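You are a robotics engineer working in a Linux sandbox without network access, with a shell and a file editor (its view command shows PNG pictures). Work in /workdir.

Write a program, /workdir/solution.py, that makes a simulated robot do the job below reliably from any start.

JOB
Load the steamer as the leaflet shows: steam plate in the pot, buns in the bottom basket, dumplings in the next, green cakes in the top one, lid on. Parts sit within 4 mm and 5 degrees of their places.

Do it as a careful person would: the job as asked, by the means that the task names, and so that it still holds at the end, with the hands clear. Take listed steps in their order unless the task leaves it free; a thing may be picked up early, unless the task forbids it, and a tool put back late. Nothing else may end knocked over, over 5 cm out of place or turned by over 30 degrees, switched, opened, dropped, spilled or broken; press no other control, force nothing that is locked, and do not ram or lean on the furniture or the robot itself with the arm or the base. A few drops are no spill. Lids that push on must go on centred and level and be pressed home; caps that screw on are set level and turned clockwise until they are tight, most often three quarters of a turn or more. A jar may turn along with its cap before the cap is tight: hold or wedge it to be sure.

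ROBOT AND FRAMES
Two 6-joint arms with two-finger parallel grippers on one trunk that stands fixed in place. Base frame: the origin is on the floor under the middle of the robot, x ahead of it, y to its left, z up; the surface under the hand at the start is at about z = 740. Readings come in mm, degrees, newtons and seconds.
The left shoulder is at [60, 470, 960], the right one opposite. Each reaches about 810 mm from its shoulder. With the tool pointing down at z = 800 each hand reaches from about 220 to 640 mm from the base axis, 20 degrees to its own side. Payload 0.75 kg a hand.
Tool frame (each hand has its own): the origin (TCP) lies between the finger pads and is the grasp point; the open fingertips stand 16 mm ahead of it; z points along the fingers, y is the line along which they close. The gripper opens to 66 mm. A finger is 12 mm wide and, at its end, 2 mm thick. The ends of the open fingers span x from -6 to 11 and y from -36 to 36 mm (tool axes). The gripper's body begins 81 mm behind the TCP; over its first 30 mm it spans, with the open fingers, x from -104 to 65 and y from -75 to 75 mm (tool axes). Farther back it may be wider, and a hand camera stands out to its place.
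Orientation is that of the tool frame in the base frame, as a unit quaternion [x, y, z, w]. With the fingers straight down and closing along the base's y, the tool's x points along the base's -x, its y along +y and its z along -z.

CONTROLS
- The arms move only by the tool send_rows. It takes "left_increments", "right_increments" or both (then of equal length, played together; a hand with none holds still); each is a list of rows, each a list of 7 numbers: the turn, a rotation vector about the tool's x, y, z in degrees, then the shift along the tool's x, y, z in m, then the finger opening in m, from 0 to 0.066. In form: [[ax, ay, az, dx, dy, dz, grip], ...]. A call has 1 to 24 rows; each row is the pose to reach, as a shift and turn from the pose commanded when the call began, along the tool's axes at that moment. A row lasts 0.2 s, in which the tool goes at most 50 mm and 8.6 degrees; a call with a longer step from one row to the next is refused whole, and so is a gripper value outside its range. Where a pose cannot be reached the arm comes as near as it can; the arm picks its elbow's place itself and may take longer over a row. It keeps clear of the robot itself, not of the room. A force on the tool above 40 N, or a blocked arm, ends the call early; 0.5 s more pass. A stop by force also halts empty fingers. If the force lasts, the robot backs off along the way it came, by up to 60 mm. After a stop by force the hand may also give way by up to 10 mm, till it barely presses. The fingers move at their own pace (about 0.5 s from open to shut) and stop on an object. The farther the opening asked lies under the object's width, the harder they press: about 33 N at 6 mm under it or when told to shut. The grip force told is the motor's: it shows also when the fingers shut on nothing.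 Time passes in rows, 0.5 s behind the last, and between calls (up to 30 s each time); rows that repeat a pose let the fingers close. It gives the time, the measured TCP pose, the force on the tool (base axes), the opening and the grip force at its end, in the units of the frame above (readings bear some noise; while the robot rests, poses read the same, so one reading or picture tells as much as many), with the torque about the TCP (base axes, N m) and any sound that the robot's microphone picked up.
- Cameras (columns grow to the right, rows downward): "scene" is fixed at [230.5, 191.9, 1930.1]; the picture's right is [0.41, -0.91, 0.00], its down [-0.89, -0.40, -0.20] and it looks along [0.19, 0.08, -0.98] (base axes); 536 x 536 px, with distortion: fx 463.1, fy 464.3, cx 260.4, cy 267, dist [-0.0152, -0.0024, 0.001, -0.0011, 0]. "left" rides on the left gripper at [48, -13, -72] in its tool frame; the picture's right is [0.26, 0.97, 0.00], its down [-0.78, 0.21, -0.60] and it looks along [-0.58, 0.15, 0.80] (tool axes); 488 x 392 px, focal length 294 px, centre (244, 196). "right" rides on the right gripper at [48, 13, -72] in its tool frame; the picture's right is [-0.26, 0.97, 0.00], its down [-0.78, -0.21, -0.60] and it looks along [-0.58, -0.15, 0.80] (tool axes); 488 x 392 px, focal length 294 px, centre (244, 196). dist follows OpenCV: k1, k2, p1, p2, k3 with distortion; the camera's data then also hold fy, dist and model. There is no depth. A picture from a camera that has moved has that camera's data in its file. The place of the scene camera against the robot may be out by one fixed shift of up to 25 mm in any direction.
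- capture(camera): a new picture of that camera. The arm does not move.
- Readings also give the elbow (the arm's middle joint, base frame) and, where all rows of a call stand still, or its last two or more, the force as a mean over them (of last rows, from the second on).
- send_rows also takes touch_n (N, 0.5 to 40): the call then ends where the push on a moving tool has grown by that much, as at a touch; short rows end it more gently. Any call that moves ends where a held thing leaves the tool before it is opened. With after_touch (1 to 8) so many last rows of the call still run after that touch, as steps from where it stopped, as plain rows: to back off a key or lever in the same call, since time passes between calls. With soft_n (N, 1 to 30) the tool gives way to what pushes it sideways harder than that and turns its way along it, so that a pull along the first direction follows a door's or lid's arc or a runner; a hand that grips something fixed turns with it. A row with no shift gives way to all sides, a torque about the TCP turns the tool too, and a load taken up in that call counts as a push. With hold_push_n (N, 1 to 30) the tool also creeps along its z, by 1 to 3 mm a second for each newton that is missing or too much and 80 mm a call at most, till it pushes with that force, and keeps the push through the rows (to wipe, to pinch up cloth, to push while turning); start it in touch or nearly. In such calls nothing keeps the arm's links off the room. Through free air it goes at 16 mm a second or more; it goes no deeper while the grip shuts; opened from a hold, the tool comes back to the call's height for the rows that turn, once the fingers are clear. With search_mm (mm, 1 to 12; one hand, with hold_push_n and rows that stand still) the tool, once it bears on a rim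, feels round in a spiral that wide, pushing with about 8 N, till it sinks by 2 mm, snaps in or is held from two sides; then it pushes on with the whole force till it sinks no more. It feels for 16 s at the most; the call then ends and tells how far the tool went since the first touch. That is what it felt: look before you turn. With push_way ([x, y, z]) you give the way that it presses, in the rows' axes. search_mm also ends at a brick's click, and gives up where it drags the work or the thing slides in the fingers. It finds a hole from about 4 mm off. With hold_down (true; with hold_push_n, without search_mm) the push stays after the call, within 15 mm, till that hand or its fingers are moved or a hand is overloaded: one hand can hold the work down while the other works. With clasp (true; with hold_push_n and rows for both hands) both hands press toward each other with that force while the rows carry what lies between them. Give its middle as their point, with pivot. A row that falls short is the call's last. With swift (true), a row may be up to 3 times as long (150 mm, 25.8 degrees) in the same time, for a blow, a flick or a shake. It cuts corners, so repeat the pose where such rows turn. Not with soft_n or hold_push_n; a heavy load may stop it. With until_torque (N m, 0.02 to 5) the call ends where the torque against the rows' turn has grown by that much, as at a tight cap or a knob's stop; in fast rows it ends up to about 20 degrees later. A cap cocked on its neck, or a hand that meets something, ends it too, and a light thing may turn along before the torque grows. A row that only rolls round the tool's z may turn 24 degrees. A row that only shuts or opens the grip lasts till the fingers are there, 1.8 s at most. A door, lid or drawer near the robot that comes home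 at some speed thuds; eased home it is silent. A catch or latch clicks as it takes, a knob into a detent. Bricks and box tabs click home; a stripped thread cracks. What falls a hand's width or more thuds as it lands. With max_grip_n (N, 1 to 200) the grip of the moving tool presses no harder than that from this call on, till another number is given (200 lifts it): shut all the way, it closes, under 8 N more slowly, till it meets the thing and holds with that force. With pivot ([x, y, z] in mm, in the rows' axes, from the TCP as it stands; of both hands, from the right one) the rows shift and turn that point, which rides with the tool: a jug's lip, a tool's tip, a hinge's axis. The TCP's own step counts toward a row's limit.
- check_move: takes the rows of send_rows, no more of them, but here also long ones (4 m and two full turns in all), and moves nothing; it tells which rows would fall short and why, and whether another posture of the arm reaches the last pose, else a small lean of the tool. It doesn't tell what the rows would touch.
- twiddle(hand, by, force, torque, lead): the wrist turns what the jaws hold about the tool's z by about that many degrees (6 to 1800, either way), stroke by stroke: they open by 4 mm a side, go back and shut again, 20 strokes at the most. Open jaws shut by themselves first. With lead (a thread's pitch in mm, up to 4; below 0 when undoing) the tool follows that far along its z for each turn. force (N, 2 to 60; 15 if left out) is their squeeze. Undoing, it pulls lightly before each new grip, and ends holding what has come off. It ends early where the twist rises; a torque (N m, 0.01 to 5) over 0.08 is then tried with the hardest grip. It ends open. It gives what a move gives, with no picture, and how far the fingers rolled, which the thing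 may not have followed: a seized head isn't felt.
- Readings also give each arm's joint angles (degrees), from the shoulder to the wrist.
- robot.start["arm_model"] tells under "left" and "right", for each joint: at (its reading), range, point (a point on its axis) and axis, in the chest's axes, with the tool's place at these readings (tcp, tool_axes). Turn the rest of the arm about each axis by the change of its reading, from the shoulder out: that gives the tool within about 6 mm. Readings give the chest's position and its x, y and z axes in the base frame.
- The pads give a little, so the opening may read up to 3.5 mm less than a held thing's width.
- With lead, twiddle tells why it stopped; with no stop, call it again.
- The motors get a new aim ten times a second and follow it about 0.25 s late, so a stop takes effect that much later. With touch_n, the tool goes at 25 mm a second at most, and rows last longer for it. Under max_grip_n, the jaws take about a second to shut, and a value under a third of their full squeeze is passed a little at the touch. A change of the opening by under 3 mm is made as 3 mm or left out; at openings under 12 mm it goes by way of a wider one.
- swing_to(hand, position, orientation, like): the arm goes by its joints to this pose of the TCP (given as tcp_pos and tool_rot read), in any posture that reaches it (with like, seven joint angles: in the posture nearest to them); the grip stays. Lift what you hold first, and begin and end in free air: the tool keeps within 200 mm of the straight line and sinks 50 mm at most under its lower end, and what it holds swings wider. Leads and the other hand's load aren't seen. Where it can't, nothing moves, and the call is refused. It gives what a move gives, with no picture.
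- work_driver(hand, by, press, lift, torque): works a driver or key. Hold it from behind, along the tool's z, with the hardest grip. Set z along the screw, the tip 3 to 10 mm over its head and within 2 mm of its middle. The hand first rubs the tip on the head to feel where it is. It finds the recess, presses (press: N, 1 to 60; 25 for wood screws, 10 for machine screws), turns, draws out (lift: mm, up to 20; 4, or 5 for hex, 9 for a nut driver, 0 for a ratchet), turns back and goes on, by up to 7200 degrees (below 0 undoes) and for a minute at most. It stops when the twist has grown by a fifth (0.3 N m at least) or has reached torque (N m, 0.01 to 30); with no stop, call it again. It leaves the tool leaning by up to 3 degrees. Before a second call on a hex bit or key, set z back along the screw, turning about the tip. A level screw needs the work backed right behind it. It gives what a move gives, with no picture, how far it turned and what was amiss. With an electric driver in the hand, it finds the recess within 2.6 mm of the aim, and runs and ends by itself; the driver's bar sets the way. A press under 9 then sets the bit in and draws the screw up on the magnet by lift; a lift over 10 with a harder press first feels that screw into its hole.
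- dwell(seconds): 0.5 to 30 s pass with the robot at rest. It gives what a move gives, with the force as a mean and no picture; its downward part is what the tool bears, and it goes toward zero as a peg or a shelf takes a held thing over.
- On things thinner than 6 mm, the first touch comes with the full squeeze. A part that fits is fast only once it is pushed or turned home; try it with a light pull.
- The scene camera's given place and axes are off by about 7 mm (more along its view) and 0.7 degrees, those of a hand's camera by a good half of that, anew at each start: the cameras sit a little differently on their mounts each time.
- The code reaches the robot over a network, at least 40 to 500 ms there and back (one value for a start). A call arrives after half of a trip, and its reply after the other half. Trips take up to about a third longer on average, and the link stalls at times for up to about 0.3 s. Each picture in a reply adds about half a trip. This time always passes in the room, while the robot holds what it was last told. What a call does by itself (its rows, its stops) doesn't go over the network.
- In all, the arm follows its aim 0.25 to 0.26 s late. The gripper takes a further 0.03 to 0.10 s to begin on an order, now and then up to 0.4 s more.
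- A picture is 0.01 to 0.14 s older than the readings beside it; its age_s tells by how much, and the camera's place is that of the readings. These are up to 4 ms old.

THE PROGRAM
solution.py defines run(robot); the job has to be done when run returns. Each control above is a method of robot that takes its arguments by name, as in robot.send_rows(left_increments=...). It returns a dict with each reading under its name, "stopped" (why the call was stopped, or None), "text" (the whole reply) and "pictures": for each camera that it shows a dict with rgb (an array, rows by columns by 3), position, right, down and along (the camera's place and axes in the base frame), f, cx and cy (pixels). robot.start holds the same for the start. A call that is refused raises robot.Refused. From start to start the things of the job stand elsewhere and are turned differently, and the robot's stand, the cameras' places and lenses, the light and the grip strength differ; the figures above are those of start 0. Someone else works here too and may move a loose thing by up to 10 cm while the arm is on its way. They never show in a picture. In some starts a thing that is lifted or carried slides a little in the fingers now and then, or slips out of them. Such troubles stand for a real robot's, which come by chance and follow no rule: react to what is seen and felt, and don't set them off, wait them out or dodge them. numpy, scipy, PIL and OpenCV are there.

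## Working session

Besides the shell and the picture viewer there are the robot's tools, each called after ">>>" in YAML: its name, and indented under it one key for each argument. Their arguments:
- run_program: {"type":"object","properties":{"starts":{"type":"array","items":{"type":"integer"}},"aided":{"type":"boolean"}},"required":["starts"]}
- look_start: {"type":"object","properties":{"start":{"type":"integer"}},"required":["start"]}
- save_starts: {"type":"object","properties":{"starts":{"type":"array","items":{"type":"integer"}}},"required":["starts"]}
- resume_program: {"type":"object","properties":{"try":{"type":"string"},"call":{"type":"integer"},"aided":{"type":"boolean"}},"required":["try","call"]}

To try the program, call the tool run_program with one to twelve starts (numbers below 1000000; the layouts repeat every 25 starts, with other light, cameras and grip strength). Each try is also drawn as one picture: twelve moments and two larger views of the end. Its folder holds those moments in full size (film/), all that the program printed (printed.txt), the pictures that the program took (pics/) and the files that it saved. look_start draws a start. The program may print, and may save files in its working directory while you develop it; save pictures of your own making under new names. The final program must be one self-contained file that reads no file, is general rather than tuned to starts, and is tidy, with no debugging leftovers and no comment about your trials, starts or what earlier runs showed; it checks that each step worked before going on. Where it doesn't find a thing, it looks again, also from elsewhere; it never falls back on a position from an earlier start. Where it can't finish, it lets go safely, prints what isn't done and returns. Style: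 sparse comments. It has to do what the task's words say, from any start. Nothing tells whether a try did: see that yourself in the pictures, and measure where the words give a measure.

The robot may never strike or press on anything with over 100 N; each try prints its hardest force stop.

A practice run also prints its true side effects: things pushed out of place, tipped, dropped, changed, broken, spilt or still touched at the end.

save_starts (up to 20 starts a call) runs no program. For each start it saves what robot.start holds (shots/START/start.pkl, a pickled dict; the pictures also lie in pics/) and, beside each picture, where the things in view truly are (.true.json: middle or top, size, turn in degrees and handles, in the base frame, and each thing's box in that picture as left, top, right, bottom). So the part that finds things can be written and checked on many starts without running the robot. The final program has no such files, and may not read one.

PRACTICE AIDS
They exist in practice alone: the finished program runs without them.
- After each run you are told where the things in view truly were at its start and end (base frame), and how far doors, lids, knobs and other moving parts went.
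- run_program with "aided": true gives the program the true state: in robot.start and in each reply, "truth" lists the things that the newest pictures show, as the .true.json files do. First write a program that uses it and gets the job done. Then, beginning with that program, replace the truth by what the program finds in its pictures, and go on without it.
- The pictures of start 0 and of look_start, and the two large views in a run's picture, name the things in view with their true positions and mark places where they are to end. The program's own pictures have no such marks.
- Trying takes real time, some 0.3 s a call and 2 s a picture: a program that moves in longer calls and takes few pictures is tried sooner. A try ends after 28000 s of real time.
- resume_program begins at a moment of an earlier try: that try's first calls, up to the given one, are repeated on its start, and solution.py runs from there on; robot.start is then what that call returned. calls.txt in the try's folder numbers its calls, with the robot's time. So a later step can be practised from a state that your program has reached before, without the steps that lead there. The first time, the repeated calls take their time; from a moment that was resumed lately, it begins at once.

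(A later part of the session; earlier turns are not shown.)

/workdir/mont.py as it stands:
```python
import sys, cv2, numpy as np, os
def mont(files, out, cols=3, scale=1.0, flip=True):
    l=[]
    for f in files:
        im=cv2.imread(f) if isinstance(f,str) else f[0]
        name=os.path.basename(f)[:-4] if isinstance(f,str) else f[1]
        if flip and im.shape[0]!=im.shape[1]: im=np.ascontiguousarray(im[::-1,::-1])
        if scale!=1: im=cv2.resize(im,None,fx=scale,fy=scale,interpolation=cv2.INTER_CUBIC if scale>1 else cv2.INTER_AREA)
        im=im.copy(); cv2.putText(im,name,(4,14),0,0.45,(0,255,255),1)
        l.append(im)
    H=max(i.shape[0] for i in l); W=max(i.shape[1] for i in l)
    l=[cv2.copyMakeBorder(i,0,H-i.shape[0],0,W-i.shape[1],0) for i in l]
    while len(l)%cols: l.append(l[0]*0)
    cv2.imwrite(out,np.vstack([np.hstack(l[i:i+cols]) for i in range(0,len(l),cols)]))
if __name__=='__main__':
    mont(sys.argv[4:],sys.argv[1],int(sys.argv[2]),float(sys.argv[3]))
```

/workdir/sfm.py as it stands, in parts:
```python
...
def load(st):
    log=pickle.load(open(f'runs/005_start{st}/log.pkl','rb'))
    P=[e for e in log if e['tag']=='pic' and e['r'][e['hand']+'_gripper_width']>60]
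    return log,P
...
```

View /workdir/tmp/a.png

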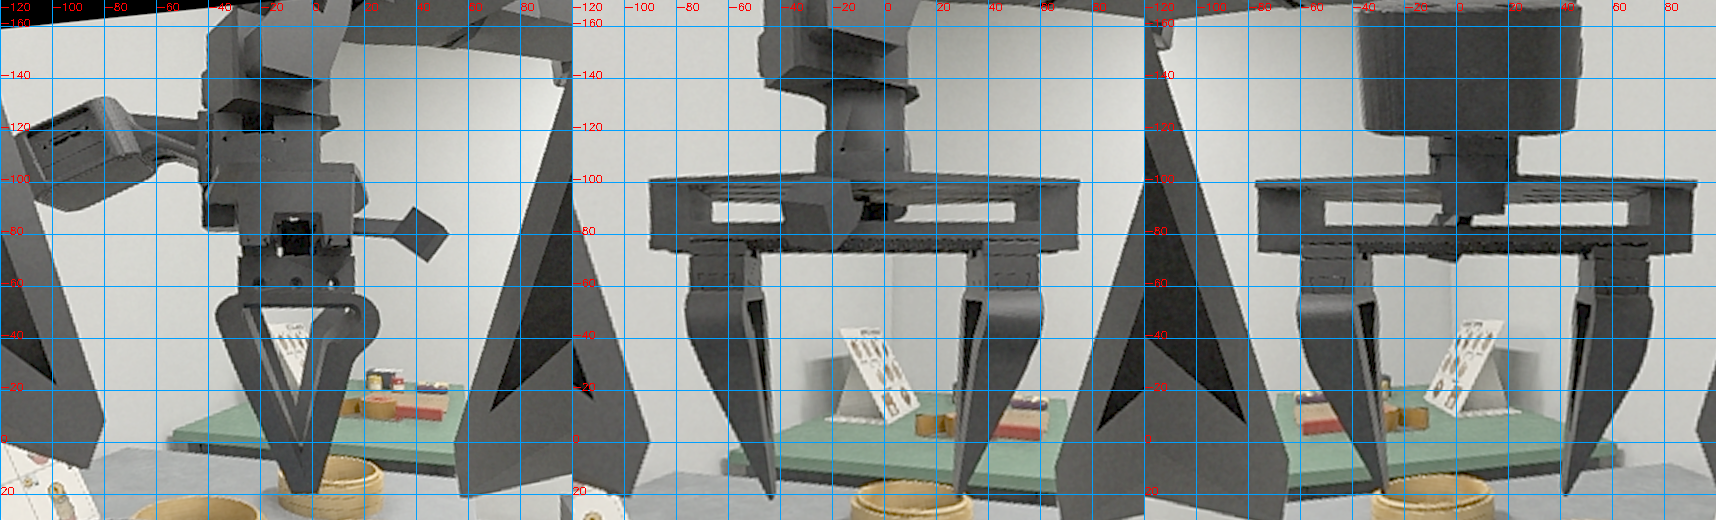

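View /workdir/tmp/b.png

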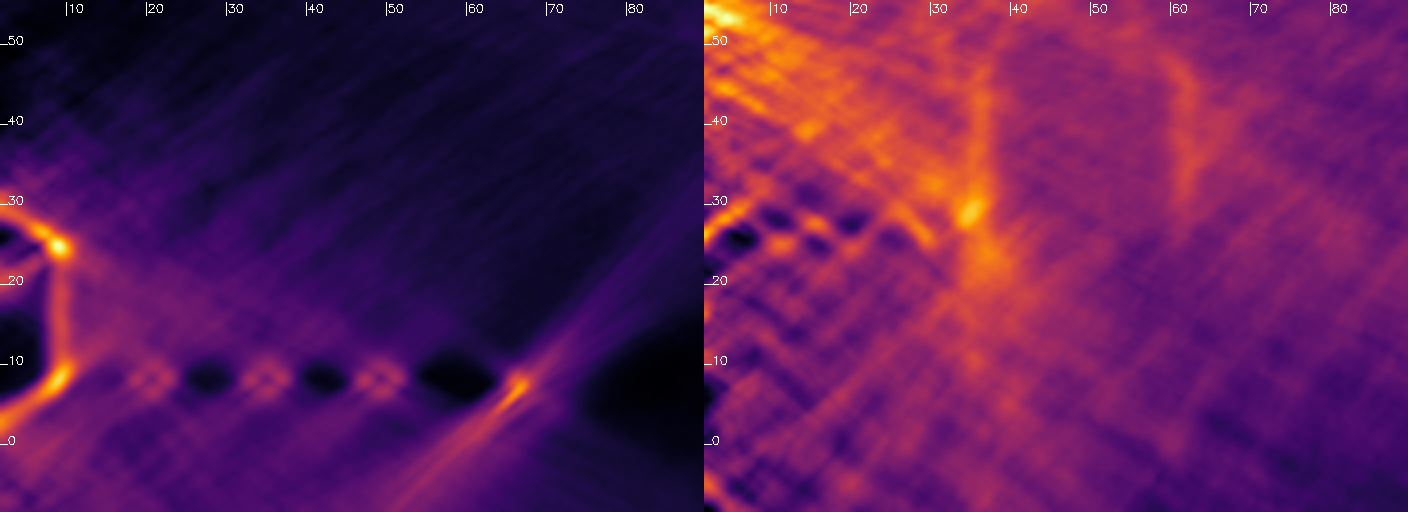

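```bash
cd /workdir; cat > t8.py <<'EOF'
import pickle,json,cv2,numpy as np
np.set_printoptions(precision=2, suppress=True, linewidth=190)
from mont import mont
def white(rgb):
    f=cv2.GaussianBlur(rgb,(0,0),1.2).reshape(-1,3)[::7].astype(np.float32)+1
    l=np.log(f); uv=np.c_[l[:,0]-l[:,1],l[:,2]-l[:,1]]
    m=(abs(uv)<.35).all(1)&(f[:,1]>65)&(f[:,1]<175)
    return np.median(f[m],0)
can={k:np.zeros((330,400)) for k in ('bun','dumpling','cake','basket','pot','lid','all','plate')}
ims=[]
for i in range(25):
    s=pickle.load(open(f'shots/{i}/start.pkl','rb')); ws=[]
    for h in ('left','right'):
        rgb=s['pictures'][h]['rgb']; w=white(rgb); ws.append(w)
        f=(cv2.GaussianBlur(rgb,(0,0),.8).astype(np.float32)+1)/w; l=np.log(f); u=l[...,0]-l[...,1]; v=l[...,2]-l[...,1]
        def add(k,sl):
            m=f[sl].max(-1)>.45
            np.add.at(can[k],(np.clip((-v[sl][m]+1)*110,0,329).astype(int),np.clip((u[sl][m]+1)*133,0,399).astype(int)),1)
        add('all',np.s_[:,:])
        for t in json.load(open(f'shots/{i}/pics/000_{h}.true.json'))['things']:
            if 'box' in t: b=t['box']; add(t['name'].split()[-1],np.s_[b[1]:b[3],b[0]:b[2]])
        if i in (1,3,7,11,16,18,21,22) and h=='left': ims.append((rgb[...,::-1],str(i)))
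    print(i,*ws,end=' | ')
out=[]
for k,c in can.items():
    im=cv2.applyColorMap(cv2.normalize(np.log1p(c),None,0,255,cv2.NORM_MINMAX).astype(np.uint8),cv2.COLORMAP_INFERNO)
    for t in (-.5,0,.5,1,1.5):
        cv2.line(im,(int((t+1)*133),0),(int((t+1)*133),330),(90,90,90)); cv2.line(im,(0,int((t+1)*110)),(400,int((t+1)*110)),(90,90,90))
    out.append((im,k))
mont(out,'tmp/a.png',4,1,False); mont(ims,'tmp/b.png',4,.8)
EOF
python3 t8.py
```

```text
0 [111. 110. 109.] [95. 96. 94.] | 1 [ 96. 100.  98.] [86. 91. 89.] | 2 [100.  97.  90.] [105. 107. 103.] | 3 [107. 108. 104.] [ 99. 105. 105.] | 4 [125. 117. 113.] [111. 110. 107.] | 5 [100. 101.  98.] [96. 97. 95.] | 6 [103. 107. 107.] [111. 117. 117.] | 7 [101. 101.  98.] [89. 94. 96.] | 8 [107. 108. 106.] [107. 110. 113.] | 9 [ 96. 102. 101.] [87. 90. 91.] | 10 [96. 91. 92.] [104. 103. 101.] | 11 [90. 87. 80.] [91. 97. 94.] | 12 [94. 92. 91.] [114. 111. 107.] | 13 [109. 108. 101.] [107. 106. 101.] | 14 [109. 104.  94.] [132. 129. 120.] | 15 [125. 129. 125.] [112. 116. 112.] | 16 [92. 95. 99.] [ 99. 103. 110.] | 17 [114. 119. 114.] [119. 119. 111.] | 18 [99. 97. 90.] [95. 93. 86.] | 19 [105. 109. 113.] [ 99. 104. 107.] | 20 [106. 101.  92.] [123. 120. 112.] | 21 [104. 101.  90.] [83. 81. 73.] | 22 [102. 103. 101.] [ 97. 101. 102.] | 23 [99. 96. 90.] [85. 85. 82.] | 24 [ 97. 101. 107.] [ 97. 104. 111.] | 
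```

View /workdir/tmp/a.png

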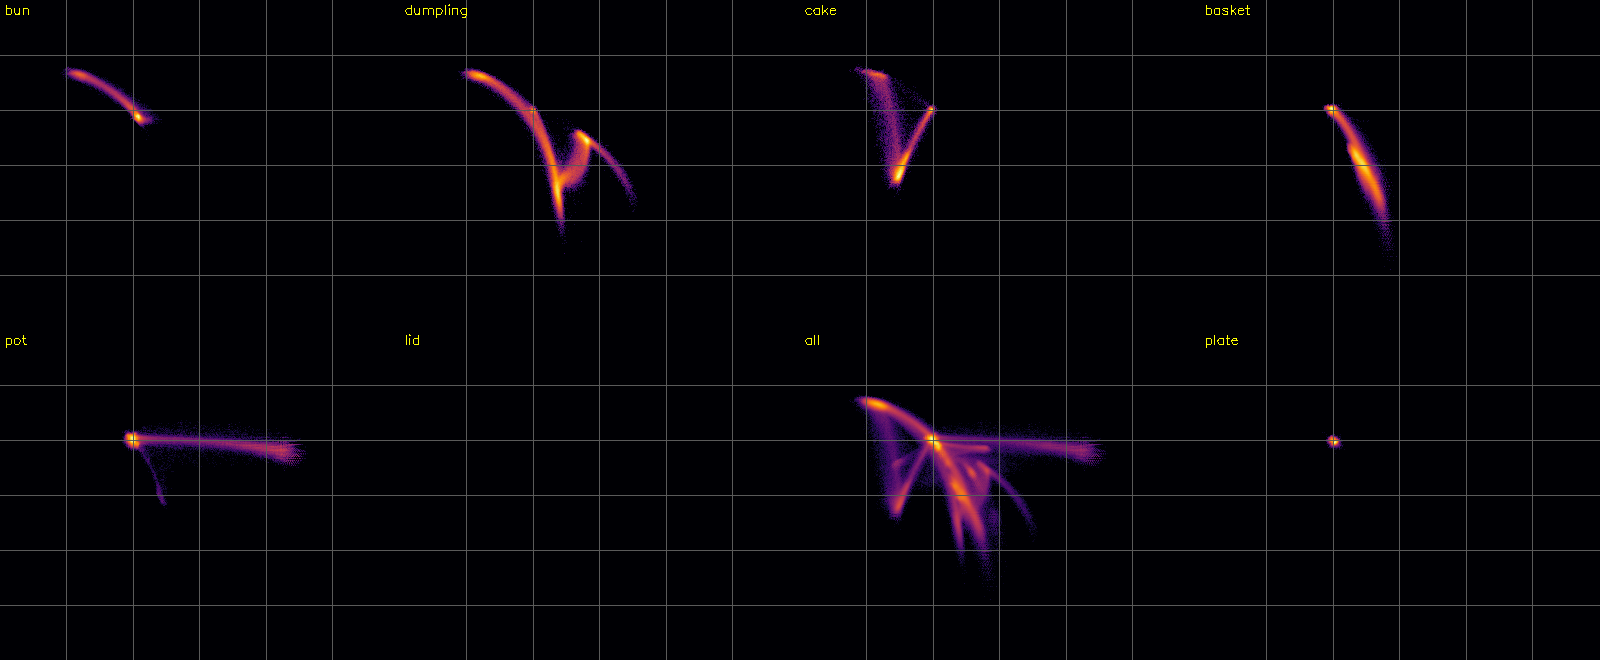

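View /workdir/tmp/b.png

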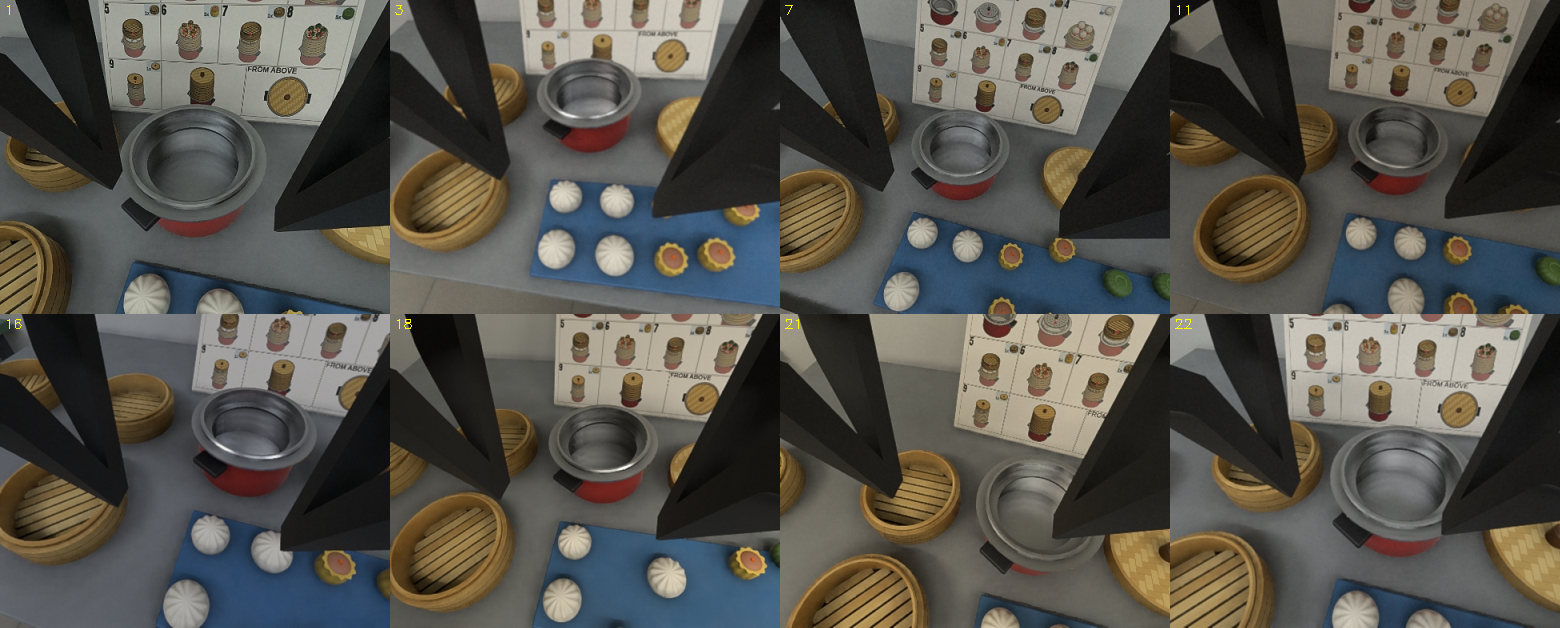

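```bash
cd /workdir; ls; cat kin.py; cat exp4.py
```

```text
exp1.py
exp2.py
exp3.py
exp4.py
geo.py
kin.py
mont.py
pics
plot.py
runs
sfm.py
sfm2.py
shots
solution.py
start0
t1.py
t2.py
t3.py
t4.py
t5.py
t6.py
t7.py
t8.py
tmp
import numpy as np
from scipy.spatial.transform import Rotation as Rot

SIDE = {'left': 1, 'right': -1}
UPPER = np.array([59.55, 0., 300.])
FORE, HAND = 300., 199.75

def rz(a):
    c, s = np.cos(a), np.sin(a)
    return np.array([[c, -s, 0], [s, c, 0], [0, 0, 1.]])

def ry(a):
    c, s = np.cos(a), np.sin(a)
    return np.array([[c, 0, s], [0, 1., 0], [-s, 0, c]])

def fk(hand, q, jac=False):
    """q: radians, all about +z / +y (left readings of joints 1, 4, 6 are negated)."""
    sh = np.array([60., 470. * SIDE[hand], 960.])
    R1 = rz(q[0]); R2 = R1 @ ry(q[1]); el = sh + R2 @ UPPER
    R3 = R2 @ ry(q[2]); wr = el + R3[:, 2] * FORE
    R4 = R3 @ rz(q[3]); R5 = R4 @ ry(q[4]); R = R5 @ rz(q[5])
    p = wr + R[:, 2] * HAND
    if not jac:
        return p, R
    A = np.array([[0, 0, 1.], R1[:, 1], R1[:, 1], R3[:, 2], R4[:, 1], R5[:, 2]])
    O = np.array([sh, sh, el, wr, wr, wr])
    return p, R, np.vstack([np.cross(A, p - O).T, A.T])

def ik(hand, p, R):
    w = np.asarray(p) - R[:, 2] * HAND - [60., 470. * SIDE[hand], 960.]
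    q1 = np.arctan2(w[1], w[0]); r = np.hypot(w[0], w[1]); d = np.hypot(r, w[2])
    L = np.linalg.norm(UPPER); b = np.arctan2(UPPER[0], UPPER[2])
    c = (d * d - L * L - FORE * FORE) / (2 * L * FORE)
    if abs(c) > 1:
        return None
    e = np.arccos(c)
    q2 = np.arctan2(r, w[2]) - np.arctan2(FORE * np.sin(e), L + FORE * np.cos(e)) - b
    q3 = e + b
    M = (rz(q1) @ ry(q2 + q3)).T @ R
    q5 = np.arccos(np.clip(M[2, 2], -1, 1))
    return np.array([q1, q2, q3, np.arctan2(M[1, 2], M[0, 2]), q5, np.arctan2(M[2, 1], -M[2, 0])])

def qread(hand, r):
    a = np.radians(np.array(r[hand + '_joint angles'])[[0, 1, 3, 4, 5, 6]])
    return a * ([-1, 1, 1, -1, 1, -1] if hand == 'left' else 1)

def pose(hand, r):
    return np.array(r[hand + '_tcp_pos'], float), Rot.from_quat(r[hand + '_tool_rot']).as_matrix()

def tool(yaw, tilt=0, taz=None):
    R = rz(np.radians(yaw)) @ np.diag([-1., 1, -1])
    taz = np.radians(yaw if taz is None else taz)
    return Rot.from_rotvec(np.array([np.sin(taz), -np.cos(taz), 0]) * np.radians(tilt)).as_matrix() @ R
import pickle
def reach(hand, q):
    p, R = fk(hand, q)
    w = p - R[:, 2] * HAND
    return np.hypot(w[0] - 60, w[1] - 470 * SIDE[hand])

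def band(hand, q):
    r = reach(hand, q)
    lo = np.radians([-.15, .25, -.1, -.1, -.15, -.2]); hi = np.radians([.15, .5 + .0043 * r, .8, .1, .25, .2])
    return lo, hi

def ok(q):
    if q is None: return False
    d = np.degrees(q)
    return -100 < d[1] < 67 and 20 < d[2] < 170 and 8 < d[4] < 120 and abs(d[3]) < 120 and abs(d[5]) < 150

class Arm:
    def __init__(s, robot, hand, log):
        s.robot, s.hand, s.log = robot, hand, log
        s.g = 0.066
    def swing(s, p, R):
        r = s.robot.swing_to(hand=s.hand, position=list(map(float, p)), orientation=Rot.from_matrix(R).as_quat().tolist())
        s.qc = ik(s.hand, p, R); s.qd = s.qc; s.note('swing', r)
    def note(s, tag, r):
        r = dict(r); r.pop('text', None); r.pop('truth', None); s.r = r
        s.q = qread(s.hand, r)
        s.log.append(dict(tag=tag, hand=s.hand, qc=s.qc.copy(), qd=s.qd.copy(), r=r))
    def send(s, Q, tag):
        for i in range(0, len(Q), 24):
            p0, R0 = fk(s.hand, s.qc); rows = []
            for q in Q[i:i + 24]:
                p, R = fk(s.hand, q)
                rows.append(list(Rot.from_matrix(R0.T @ R).as_rotvec(degrees=True)) + list(R0.T @ (p - p0) / 1000) + [s.g])
            r = s.robot.send_rows(**{s.hand + '_increments': rows})
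            s.qc = q; s.note(tag if i + 24 >= len(Q) else 'part', r)
    def go(s, p, R, step=25, hold=2, tag='go'):
        q1 = ik(s.hand, p, R); q0 = s.q; p0, R0 = fk(s.hand, q0)
        w = Rot.from_matrix(R0.T @ R).as_rotvec(degrees=True)
        n = int(np.ceil(1.5 * max(np.linalg.norm(p - p0) / step, np.linalg.norm(w) / 3, 1.5)))
        e = q0 - s.qc; Q = []; qp = q0
        for t in np.arange(1, n + 1) / n:
            t = t * t * (3 - 2 * t)
            q = q0 + (q1 - q0) * t
            lo, hi = band(s.hand, q)
            want = np.clip(e - 15 * (q - qp), np.minimum(lo, e), np.maximum(hi, e))
            want = np.where(q > qp, np.maximum(want, lo), np.minimum(want, hi))
            e = e + np.clip(want - e, -.02, .02); qp = q
            Q.append(q - e)
        s.qd = q1
        s.send(Q + [Q[-1]] * hold, tag)
    def pic(s):
        r = s.robot.capture(camera=s.hand)
        s.log.append(dict(tag='pic', hand=s.hand, pic=r['pictures'][s.hand], truth=r.get('truth'), r=s.r, qc=s.qc.copy(), qd=s.qd.copy()))


CAMP={'left':np.array([48.2,-13.4,-72.]),'right':np.array([48.,13.4,-72.2])}
def view(A, X, dist, yaw, tilt):
    R = tool(yaw, tilt); d = np.array([-.58, .15 * SIDE[A.hand], .8])
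    p = np.array(X) - R @ (CAMP[A.hand] + d * dist)
    if not ok(ik(A.hand, p, R)):
        print('no', X, dist, yaw, tilt); return
    A.go(p, R, hold=4); A.pic(); print(X, p.round())

def run(robot):
    log = []
    L = Arm(robot, 'left', log); Rr = Arm(robot, 'right', log)
    Rr.swing([280, -450, 1050], tool(0)); L.swing([350, 140, 980], tool(-50))
    Rr.go(np.array([290., -150, 1000]), tool(60, 40))
    Rr.go(np.array([318., 0, 1020]), tool(75, 52), hold=4)
    for yaw in (-140, -110, -80, -50, -20, 10, 40, 70):
        L.go(np.array([350., 140, 980]), tool(yaw), hold=4)
        Rr.note('x', L.r); Rr.pic()
    L.go(np.array([350., 400, 1050]), tool(0))
    Rr.go(np.array([300., -150, 950]), tool(30))
    for X in ([681, -119, 751], [580, 85, 765]):
        for yaw, t, d in ((35, 25, 240), (20, 15, 330), (60, 20, 300), (40, 35, 260), (50, 28, 290)):
            view(Rr, X, d, yaw, t)
    Rr.go(np.array([300., -300, 1000]), tool(30))
    pickle.dump(log, open('log.pkl', 'wb'))
```

```bash
cd /workdir; cat sfm.py; echo ------; cat sfm2.py; echo ------; cat geo.py; echo -----; cat mont.py; echo ----; cat t6.py
```

```text
import pickle,sys,cv2,itertools
from kin import *
from scipy.optimize import least_squares
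from scipy.sparse import lil_matrix
def camR(c):
    R=np.array([c['right'],c['down'],c['along']]).T
    u,_,v=np.linalg.svd(R); return u@v
def load(st):
    log=pickle.load(open(f'runs/005_start{st}/log.pkl','rb'))
    P=[e for e in log if e['tag']=='pic' and e['r'][e['hand']+'_gripper_width']>60]
    return log,P
def tracks(P):
    masks={}
    for h in ('left','right'):
        g=np.percentile([e['pic']['rgb'].max(2) for e in P if e['hand']==h],80,axis=0)
        masks[h]=255-cv2.dilate((g<0.5*np.median(g[g>60])).astype(np.uint8)*255,np.ones((13,13),np.uint8))
    sift=cv2.SIFT_create(contrastThreshold=0.012,enable_precise_upscale=True)
    K=[];D=[]
    for e in P:
        k,d=sift.detectAndCompute(cv2.cvtColor(e['pic']['rgb'],cv2.COLOR_RGB2GRAY),masks[e['hand']])
        K.append(np.array([a.pt for a in k])); d=np.sqrt(d/d.sum(1,keepdims=True)); D.append(d.astype(np.float32))
    return K,D,masks
if __name__=='__main__':
  for st in (0,4,16,22):
    log,P=load(st); K,D,masks=tracks(P)
    N=[(k-[243.5,195.5])/293.9 for k in K]
    M={}
    bf=cv2.BFMatcher()
    for i,j in itertools.combinations(range(len(P)),2):
        if P[i]['hand']!=P[j]['hand']: continue
        m=bf.knnMatch(D[i],D[j],k=2); m=np.array([(a.queryIdx,a.trainIdx) for a,b in m if a.distance<.8*b.distance])
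        if len(m)<12: continue
        ci,cj=P[i]['pic'],P[j]['pic']
        di=np.c_[N[i][m[:,0]],np.ones(len(m))]@camR(ci).T; dj=np.c_[N[j][m[:,1]],np.ones(len(m))]@camR(cj).T
        di/=np.linalg.norm(di,axis=1)[:,None]; dj/=np.linalg.norm(dj,axis=1)[:,None]
        b=cj['position']-ci['position']; c=(di*dj).sum(1); ti=((di@b)-c*(dj@b))/(1-c*c+1e-9); tj=c*ti-dj@b
        X=ci['position']+di*ti[:,None]; Y=cj['position']+dj*tj[:,None]
        ok=(np.linalg.norm(X-Y,axis=1)<.12*ti)&(ti>60)&(tj>60)&(X[:,2]>670)&(X[:,2]<1100)
        m=m[ok]
        if len(m)<12: continue
        E,inl=cv2.findEssentialMat(N[i][m[:,0]],N[j][m[:,1]],np.eye(3),cv2.USAC_MAGSAC,.999,1/294)
        if inl is None or inl.sum()<12: continue
        M[i,j]=m[inl[:,0]>0]
    print(st,len(M),sum(map(len,M.values())),np.mean([len(k) for k in K]))
    pickle.dump((K,M,masks),open(f'tmp/m{st}.pkl','wb'))
------
from sfm import *
np.set_printoptions(precision=2, suppress=True, linewidth=190, formatter={'float':lambda x:'%6.2f'%x})
CAMP={'left':np.array([48.2,-13.4,-72.]),'right':np.array([48.,13.4,-72.2])}
CAMR={'left':Rot.from_rotvec([-31.19,-24.0,72.47],degrees=True).as_matrix(),'right':Rot.from_rotvec([-25.68,-33.41,100.8],degrees=True).as_matrix()}
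def qpic(e):
    h=e['hand']; R=camR(e['pic'])@CAMR[h].T
    return ik(h,e['pic']['position']-R@CAMP[h],R)
def grav(h,q):
    sh=np.array([60,470*SIDE[h],960.]); p,R,J=fk(h,q,True)
    el=sh+rz(q[0])@ry(q[1])@UPPER; wr=p-R[:,2]*HAND
    A=J[3:].T; g=np.array([0,0,-1.]); O=[sh,sh,el,wr,wr,wr]
    ms=[(.8,(sh+el)/2+.1*(el-sh),1),(.3,el+.35*(wr-el),2),(.45,el+.8*(wr-el),3),(.9,wr+R[:,2]*90,5)]
    return np.array([sum(m*np.cross(c-O[j],g)@A[j] for m,c,l in ms if l>=j) for j in range(6)])*9.81e-3
def build(st,h):
    log,P=load(st); K,M,_=pickle.load(open(f'tmp/m{st}.pkl','rb'))
    idx=[i for i,e in enumerate(P) if e['hand']==h]; mp={i:k for k,i in enumerate(idx)}
    I=[];J=[];A=[];B=[]
    for (i,j),m in M.items():
        if i in mp:
            m=m[:40]
            I+=[mp[i]]*len(m); J+=[mp[j]]*len(m); A.append(K[i][m[:,0]]); B.append(K[j][m[:,1]])
    f=lambda a:np.c_[(np.vstack(a)-[243.5,195.5])/293.9,np.ones(len(I))]
    return [P[i] for i in idx],np.array(I),np.array(J),f(A),f(B)
def epi(C,R,I,J,A,B):
    a=np.einsum('nij,nj->ni',R[I],A); b=np.einsum('nij,nj->ni',R[J],B); t=C[J]-C[I]
    u=np.cross(t,b); v=np.cross(t,a); s=(a*u).sum(1)
    u=np.einsum('nji,nj->ni',R[I],u)[:,:2]; v=np.einsum('nji,nj->ni',R[J],v)[:,:2]
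    return 293.9*s/np.sqrt((u*u).sum(1)+(v*v).sum(1))
def model(h,Q,G,x):
    C=[];Rr=[]
    for q,g in zip(Q,G):
        p,R=fk(h,q+np.radians(x[:6]+x[12:18]*g))
        C.append(p+R@(CAMP[h]+x[6:9])); Rr.append(R@Rot.from_rotvec(x[9:12],degrees=True).as_matrix()@CAMR[h])
    return np.array(C),np.array(Rr)
if __name__=='__main__':
  for st in (0,4,16,22):
   for h in ('left','right'):
    P,I,J,A,B=build(st,h); Q=[qpic(e) for e in P]; G=[grav(h,q) for q in Q]
    for name,sig in (('off',np.r_[[3]*6,[4]*3,[.5]*3,[1e-4]*6]),('sag',np.r_[[3]*6,[4]*3,[.5]*3,[1,1,1,2,2,1e-4]])):
        x=np.zeros(18)
        for fs in (10,3,1):
            r=least_squares(lambda x:np.r_[epi(*model(h,Q,G,x),I,J,A,B),2*x/sig],x,loss='cauchy',f_scale=fs,x_scale=sig,max_nfev=25); x=r.x
        print(st,h,name,len(I),'med %.2f'%np.median(abs(r.fun[:len(I)])),'init %.2f'%np.median(abs(epi(*model(h,Q,G,x*0),I,J,A,B))),x)
------
from sfm2 import *
import os
from scipy.ndimage import map_coordinates, gaussian_filter
from scipy.optimize import minimize
def calib(st,h):
    f=f'tmp/cal{st}{h}.pkl'
    if os.path.exists(f): return pickle.load(open(f,'rb'))
    P,I,J,A,B=build(st,h); Q=[qpic(e) for e in P]; G=[grav(h,q) for q in Q]
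    sig=np.r_[[.5,.5,.5,3,3,3],[4]*3,[.5]*3,[1e-4]*6]; x=np.zeros(18)
    for fs in (10,3,1,.5):
        r=least_squares(lambda x:np.r_[epi(*model(h,Q,G,x),I,J,A,B),1*x/sig],x,loss='cauchy',f_scale=fs,x_scale=sig,max_nfev=25); x=r.x
    C,R=model(h,Q,G,x); masks=pickle.load(open(f'tmp/m{st}.pkl','rb'))[2]
    out=dict(x=x,C=C,R=R,im=[e['pic']['rgb'] for e in P],mask=masks[h],truth={(t['name'],tuple(t['centre'])):t for e in P for t in e['truth']})
    pickle.dump(out,open(f,'wb')); return out
def proj(C,R,X):
    v=(X-C)@R; return v[...,:2]/np.maximum(v[...,2:],1)*293.9+[243.5,195.5]
def grads(im):
    g=gaussian_filter(im.astype(np.float32),(.6,.6,0)); return np.gradient(g,axis=1),np.gradient(g,axis=0)
def heat(d,G,c,rs,zs,n=90):
    a=np.linspace(0,2*np.pi,n,endpoint=False); u=np.c_[np.cos(a),np.sin(a),0*a]; t=np.c_[-np.sin(a),np.cos(a),0*a]
    X=np.array(c)+rs[None,:,None,None]*u+zs[:,None,None,None]*np.array([0,0,1.])
    S=0;W=0
    for C,R,(gx,gy) in zip(d['C'],d['R'],G):
        if np.linalg.norm(C-c)>400: continue
        p=proj(C,R,X); tt=proj(C,R,X+t)-p; tt/=np.linalg.norm(tt,axis=-1,keepdims=True)+1e-9
        px=p[...,0].reshape(-1,n).astype(np.float32); py=p[...,1].reshape(-1,n).astype(np.float32)
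        m=cv2.remap(d['mask'],px,py,cv2.INTER_NEAREST)>0
        if not m.any(): continue
        tt=tt.reshape(-1,n,2)
        g=np.linalg.norm(cv2.remap(gx,px,py,cv2.INTER_LINEAR)*tt[...,1:]-cv2.remap(gy,px,py,cv2.INTER_LINEAR)*tt[...,:1],axis=-1)
        S=S+(np.sqrt(g)*m).sum(1); W=W+m.sum(1)
    return (S/(W+50)).reshape(len(zs),len(rs)) if np.ndim(S) else np.zeros((len(zs),len(rs)))
def show(H,rs,zs,k=3):
    im=cv2.applyColorMap(cv2.normalize(H[::-1],None,0,255,cv2.NORM_MINMAX).astype(np.uint8),cv2.COLORMAP_INFERNO)
    im=cv2.resize(im,None,fx=k,fy=k,interpolation=cv2.INTER_CUBIC)
    for i,r in enumerate(rs):
        if r%10==0: cv2.putText(im,'|%d'%r,(i*k,12),0,.4,(255,255,255))
    for i,z in enumerate(zs[::-1]):
        if z%10==0: cv2.putText(im,'_%d'%z,(0,i*k),0,.4,(255,255,255))
    return im
def peaks(H,rs,zs,n=10):
    from scipy.ndimage import maximum_filter
    i,j=np.nonzero(H==maximum_filter(H,5)); o=np.argsort(-H[i,j])[:n]
    return [(float(rs[j[k]]),float(zs[i[k]]),round(float(H[i[k],j[k]]),2)) for k in o]
if __name__=='__main__':
    ims=[]
    for st in (22,16,4):
        d=calib(st,'left'); G=[grads(i) for i in d['im']]; print(st,d['x'][:12])
        for (nm,c),t in d['truth'].items():
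            if 'basket' in nm or 'pot' in nm:
                top=t['foot_top_z'][1]-740
                rs=np.arange(66,90,1.); zs=np.arange(top-12,top+6,1.)
                f=lambda v:-np.sort(heat(d,G,[v[0],v[1],740],rs,zs,40).ravel())[-8:].mean()
                v=minimize(f,c[:2],method='Nelder-Mead',options=dict(initial_simplex=np.array(c[:2])+[[-2,-2],[3,0],[0,3]],xatol=.1,fatol=1)).x
                rs=np.arange(50,95,.5); zs=np.arange(-5,top+8,.5); H=heat(d,G,[v[0],v[1],740],rs,zs)
                print(nm,c,v-c[:2],peaks(H,rs,zs,8))
                if st!=4: ims.append((show(H,rs,zs,4),nm[-6:]))
    from mont import mont
    mont(ims,'tmp/a.png',4,1,False)
-----
import sys, cv2, numpy as np, os
def mont(files, out, cols=3, scale=1.0, flip=True):
    l=[]
    for f in files:
        im=cv2.imread(f) if isinstance(f,str) else f[0]
        name=os.path.basename(f)[:-4] if isinstance(f,str) else f[1]
        if flip and im.shape[0]!=im.shape[1]: im=np.ascontiguousarray(im[::-1,::-1])
        if scale!=1: im=cv2.resize(im,None,fx=scale,fy=scale,interpolation=cv2.INTER_CUBIC if scale>1 else cv2.INTER_AREA)
        im=im.copy(); cv2.putText(im,name,(4,14),0,0.45,(0,255,255),1)
        l.append(im)
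    H=max(i.shape[0] for i in l); W=max(i.shape[1] for i in l)
    l=[cv2.copyMakeBorder(i,0,H-i.shape[0],0,W-i.shape[1],0) for i in l]
    while len(l)%cols: l.append(l[0]*0)
    cv2.imwrite(out,np.vstack([np.hstack(l[i:i+cols]) for i in range(0,len(l),cols)]))
if __name__=='__main__':
    mont(sys.argv[4:],sys.argv[1],int(sys.argv[2]),float(sys.argv[3]))
----
from geo import *
import json,glob
def loadpic(f,x=None):
    c=json.load(open(f[:-4]+'.json')); c['position']=np.array(c['position']); h='left' if 'left' in f else 'right'
    q=qpic(dict(hand=h,pic=c)); C,R=model(h,[q],[np.zeros(6)],x)
    return cv2.imread(f),C[0],R[0]
if __name__=='__main__':
  x=calib(0,'left')['x']
  F=sorted(glob.glob('runs/006_start0/pics/*left.png'))[1:10]+['runs/003_start0/pics/%03d_left.png'%i for i in (10,16,18)]
  V=[loadpic(f,x) for f in F]; mask=calib(0,'left')['mask']
  sift=cv2.SIFT_create(enable_precise_upscale=True); KD=[sift.detectAndCompute(v[0],mask) for v in V]; X=[]
  for i,j in ((0,3),(1,4),(5,7),(6,8),(2,7),(5,8)):
    m=[a for a,b in cv2.BFMatcher().knnMatch(KD[i][1],KD[j][1],k=2) if a.distance<.7*b.distance]
    a=np.array([KD[i][0][k.queryIdx].pt for k in m]); b=np.array([KD[j][0][k.trainIdx].pt for k in m])
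    di=np.c_[(a-[243.5,195.5])/293.9,np.ones(len(a))]@V[i][2].T; dj=np.c_[(b-[243.5,195.5])/293.9,np.ones(len(a))]@V[j][2].T
    for u,v in zip(di,dj):
        t,res,_,_=np.linalg.lstsq(np.c_[u,-v],V[j][1]-V[i][1],rcond=None)
        if res[0]<1: X.append(V[i][1]+u*t[0])
  X=np.array(X)
  for k in range(5):
    c=X.mean(0); n=np.linalg.svd(X-c)[2][2]; d=(X-c)@n; X=X[abs(d)<2.5*d.std()]
  n*=np.sign(n[2]); print(len(X),c,n,d.std()); u=np.cross([0,0,1],n); u/=np.linalg.norm(u); v=np.cross(u,n)
  s=8; g=np.mgrid[-150:150:1/s,-230:230:1/s]; W=c+g[1][...,None]*u+g[0][...,None]*v
  def warp(k):
    p=proj(V[k][1],V[k][2],W).astype(np.float32); return cv2.remap(V[k][0],p[...,0],p[...,1],cv2.INTER_CUBIC)
  for k in (2,3,4,11,6): cv2.imwrite(f'tmp/w{k}.png',warp(k))
  cv2.imwrite('tmp/a.png',np.hstack([cv2.resize(warp(k),None,fx=.2,fy=.2,interpolation=cv2.INTER_AREA) for k in (3,11)]))
```

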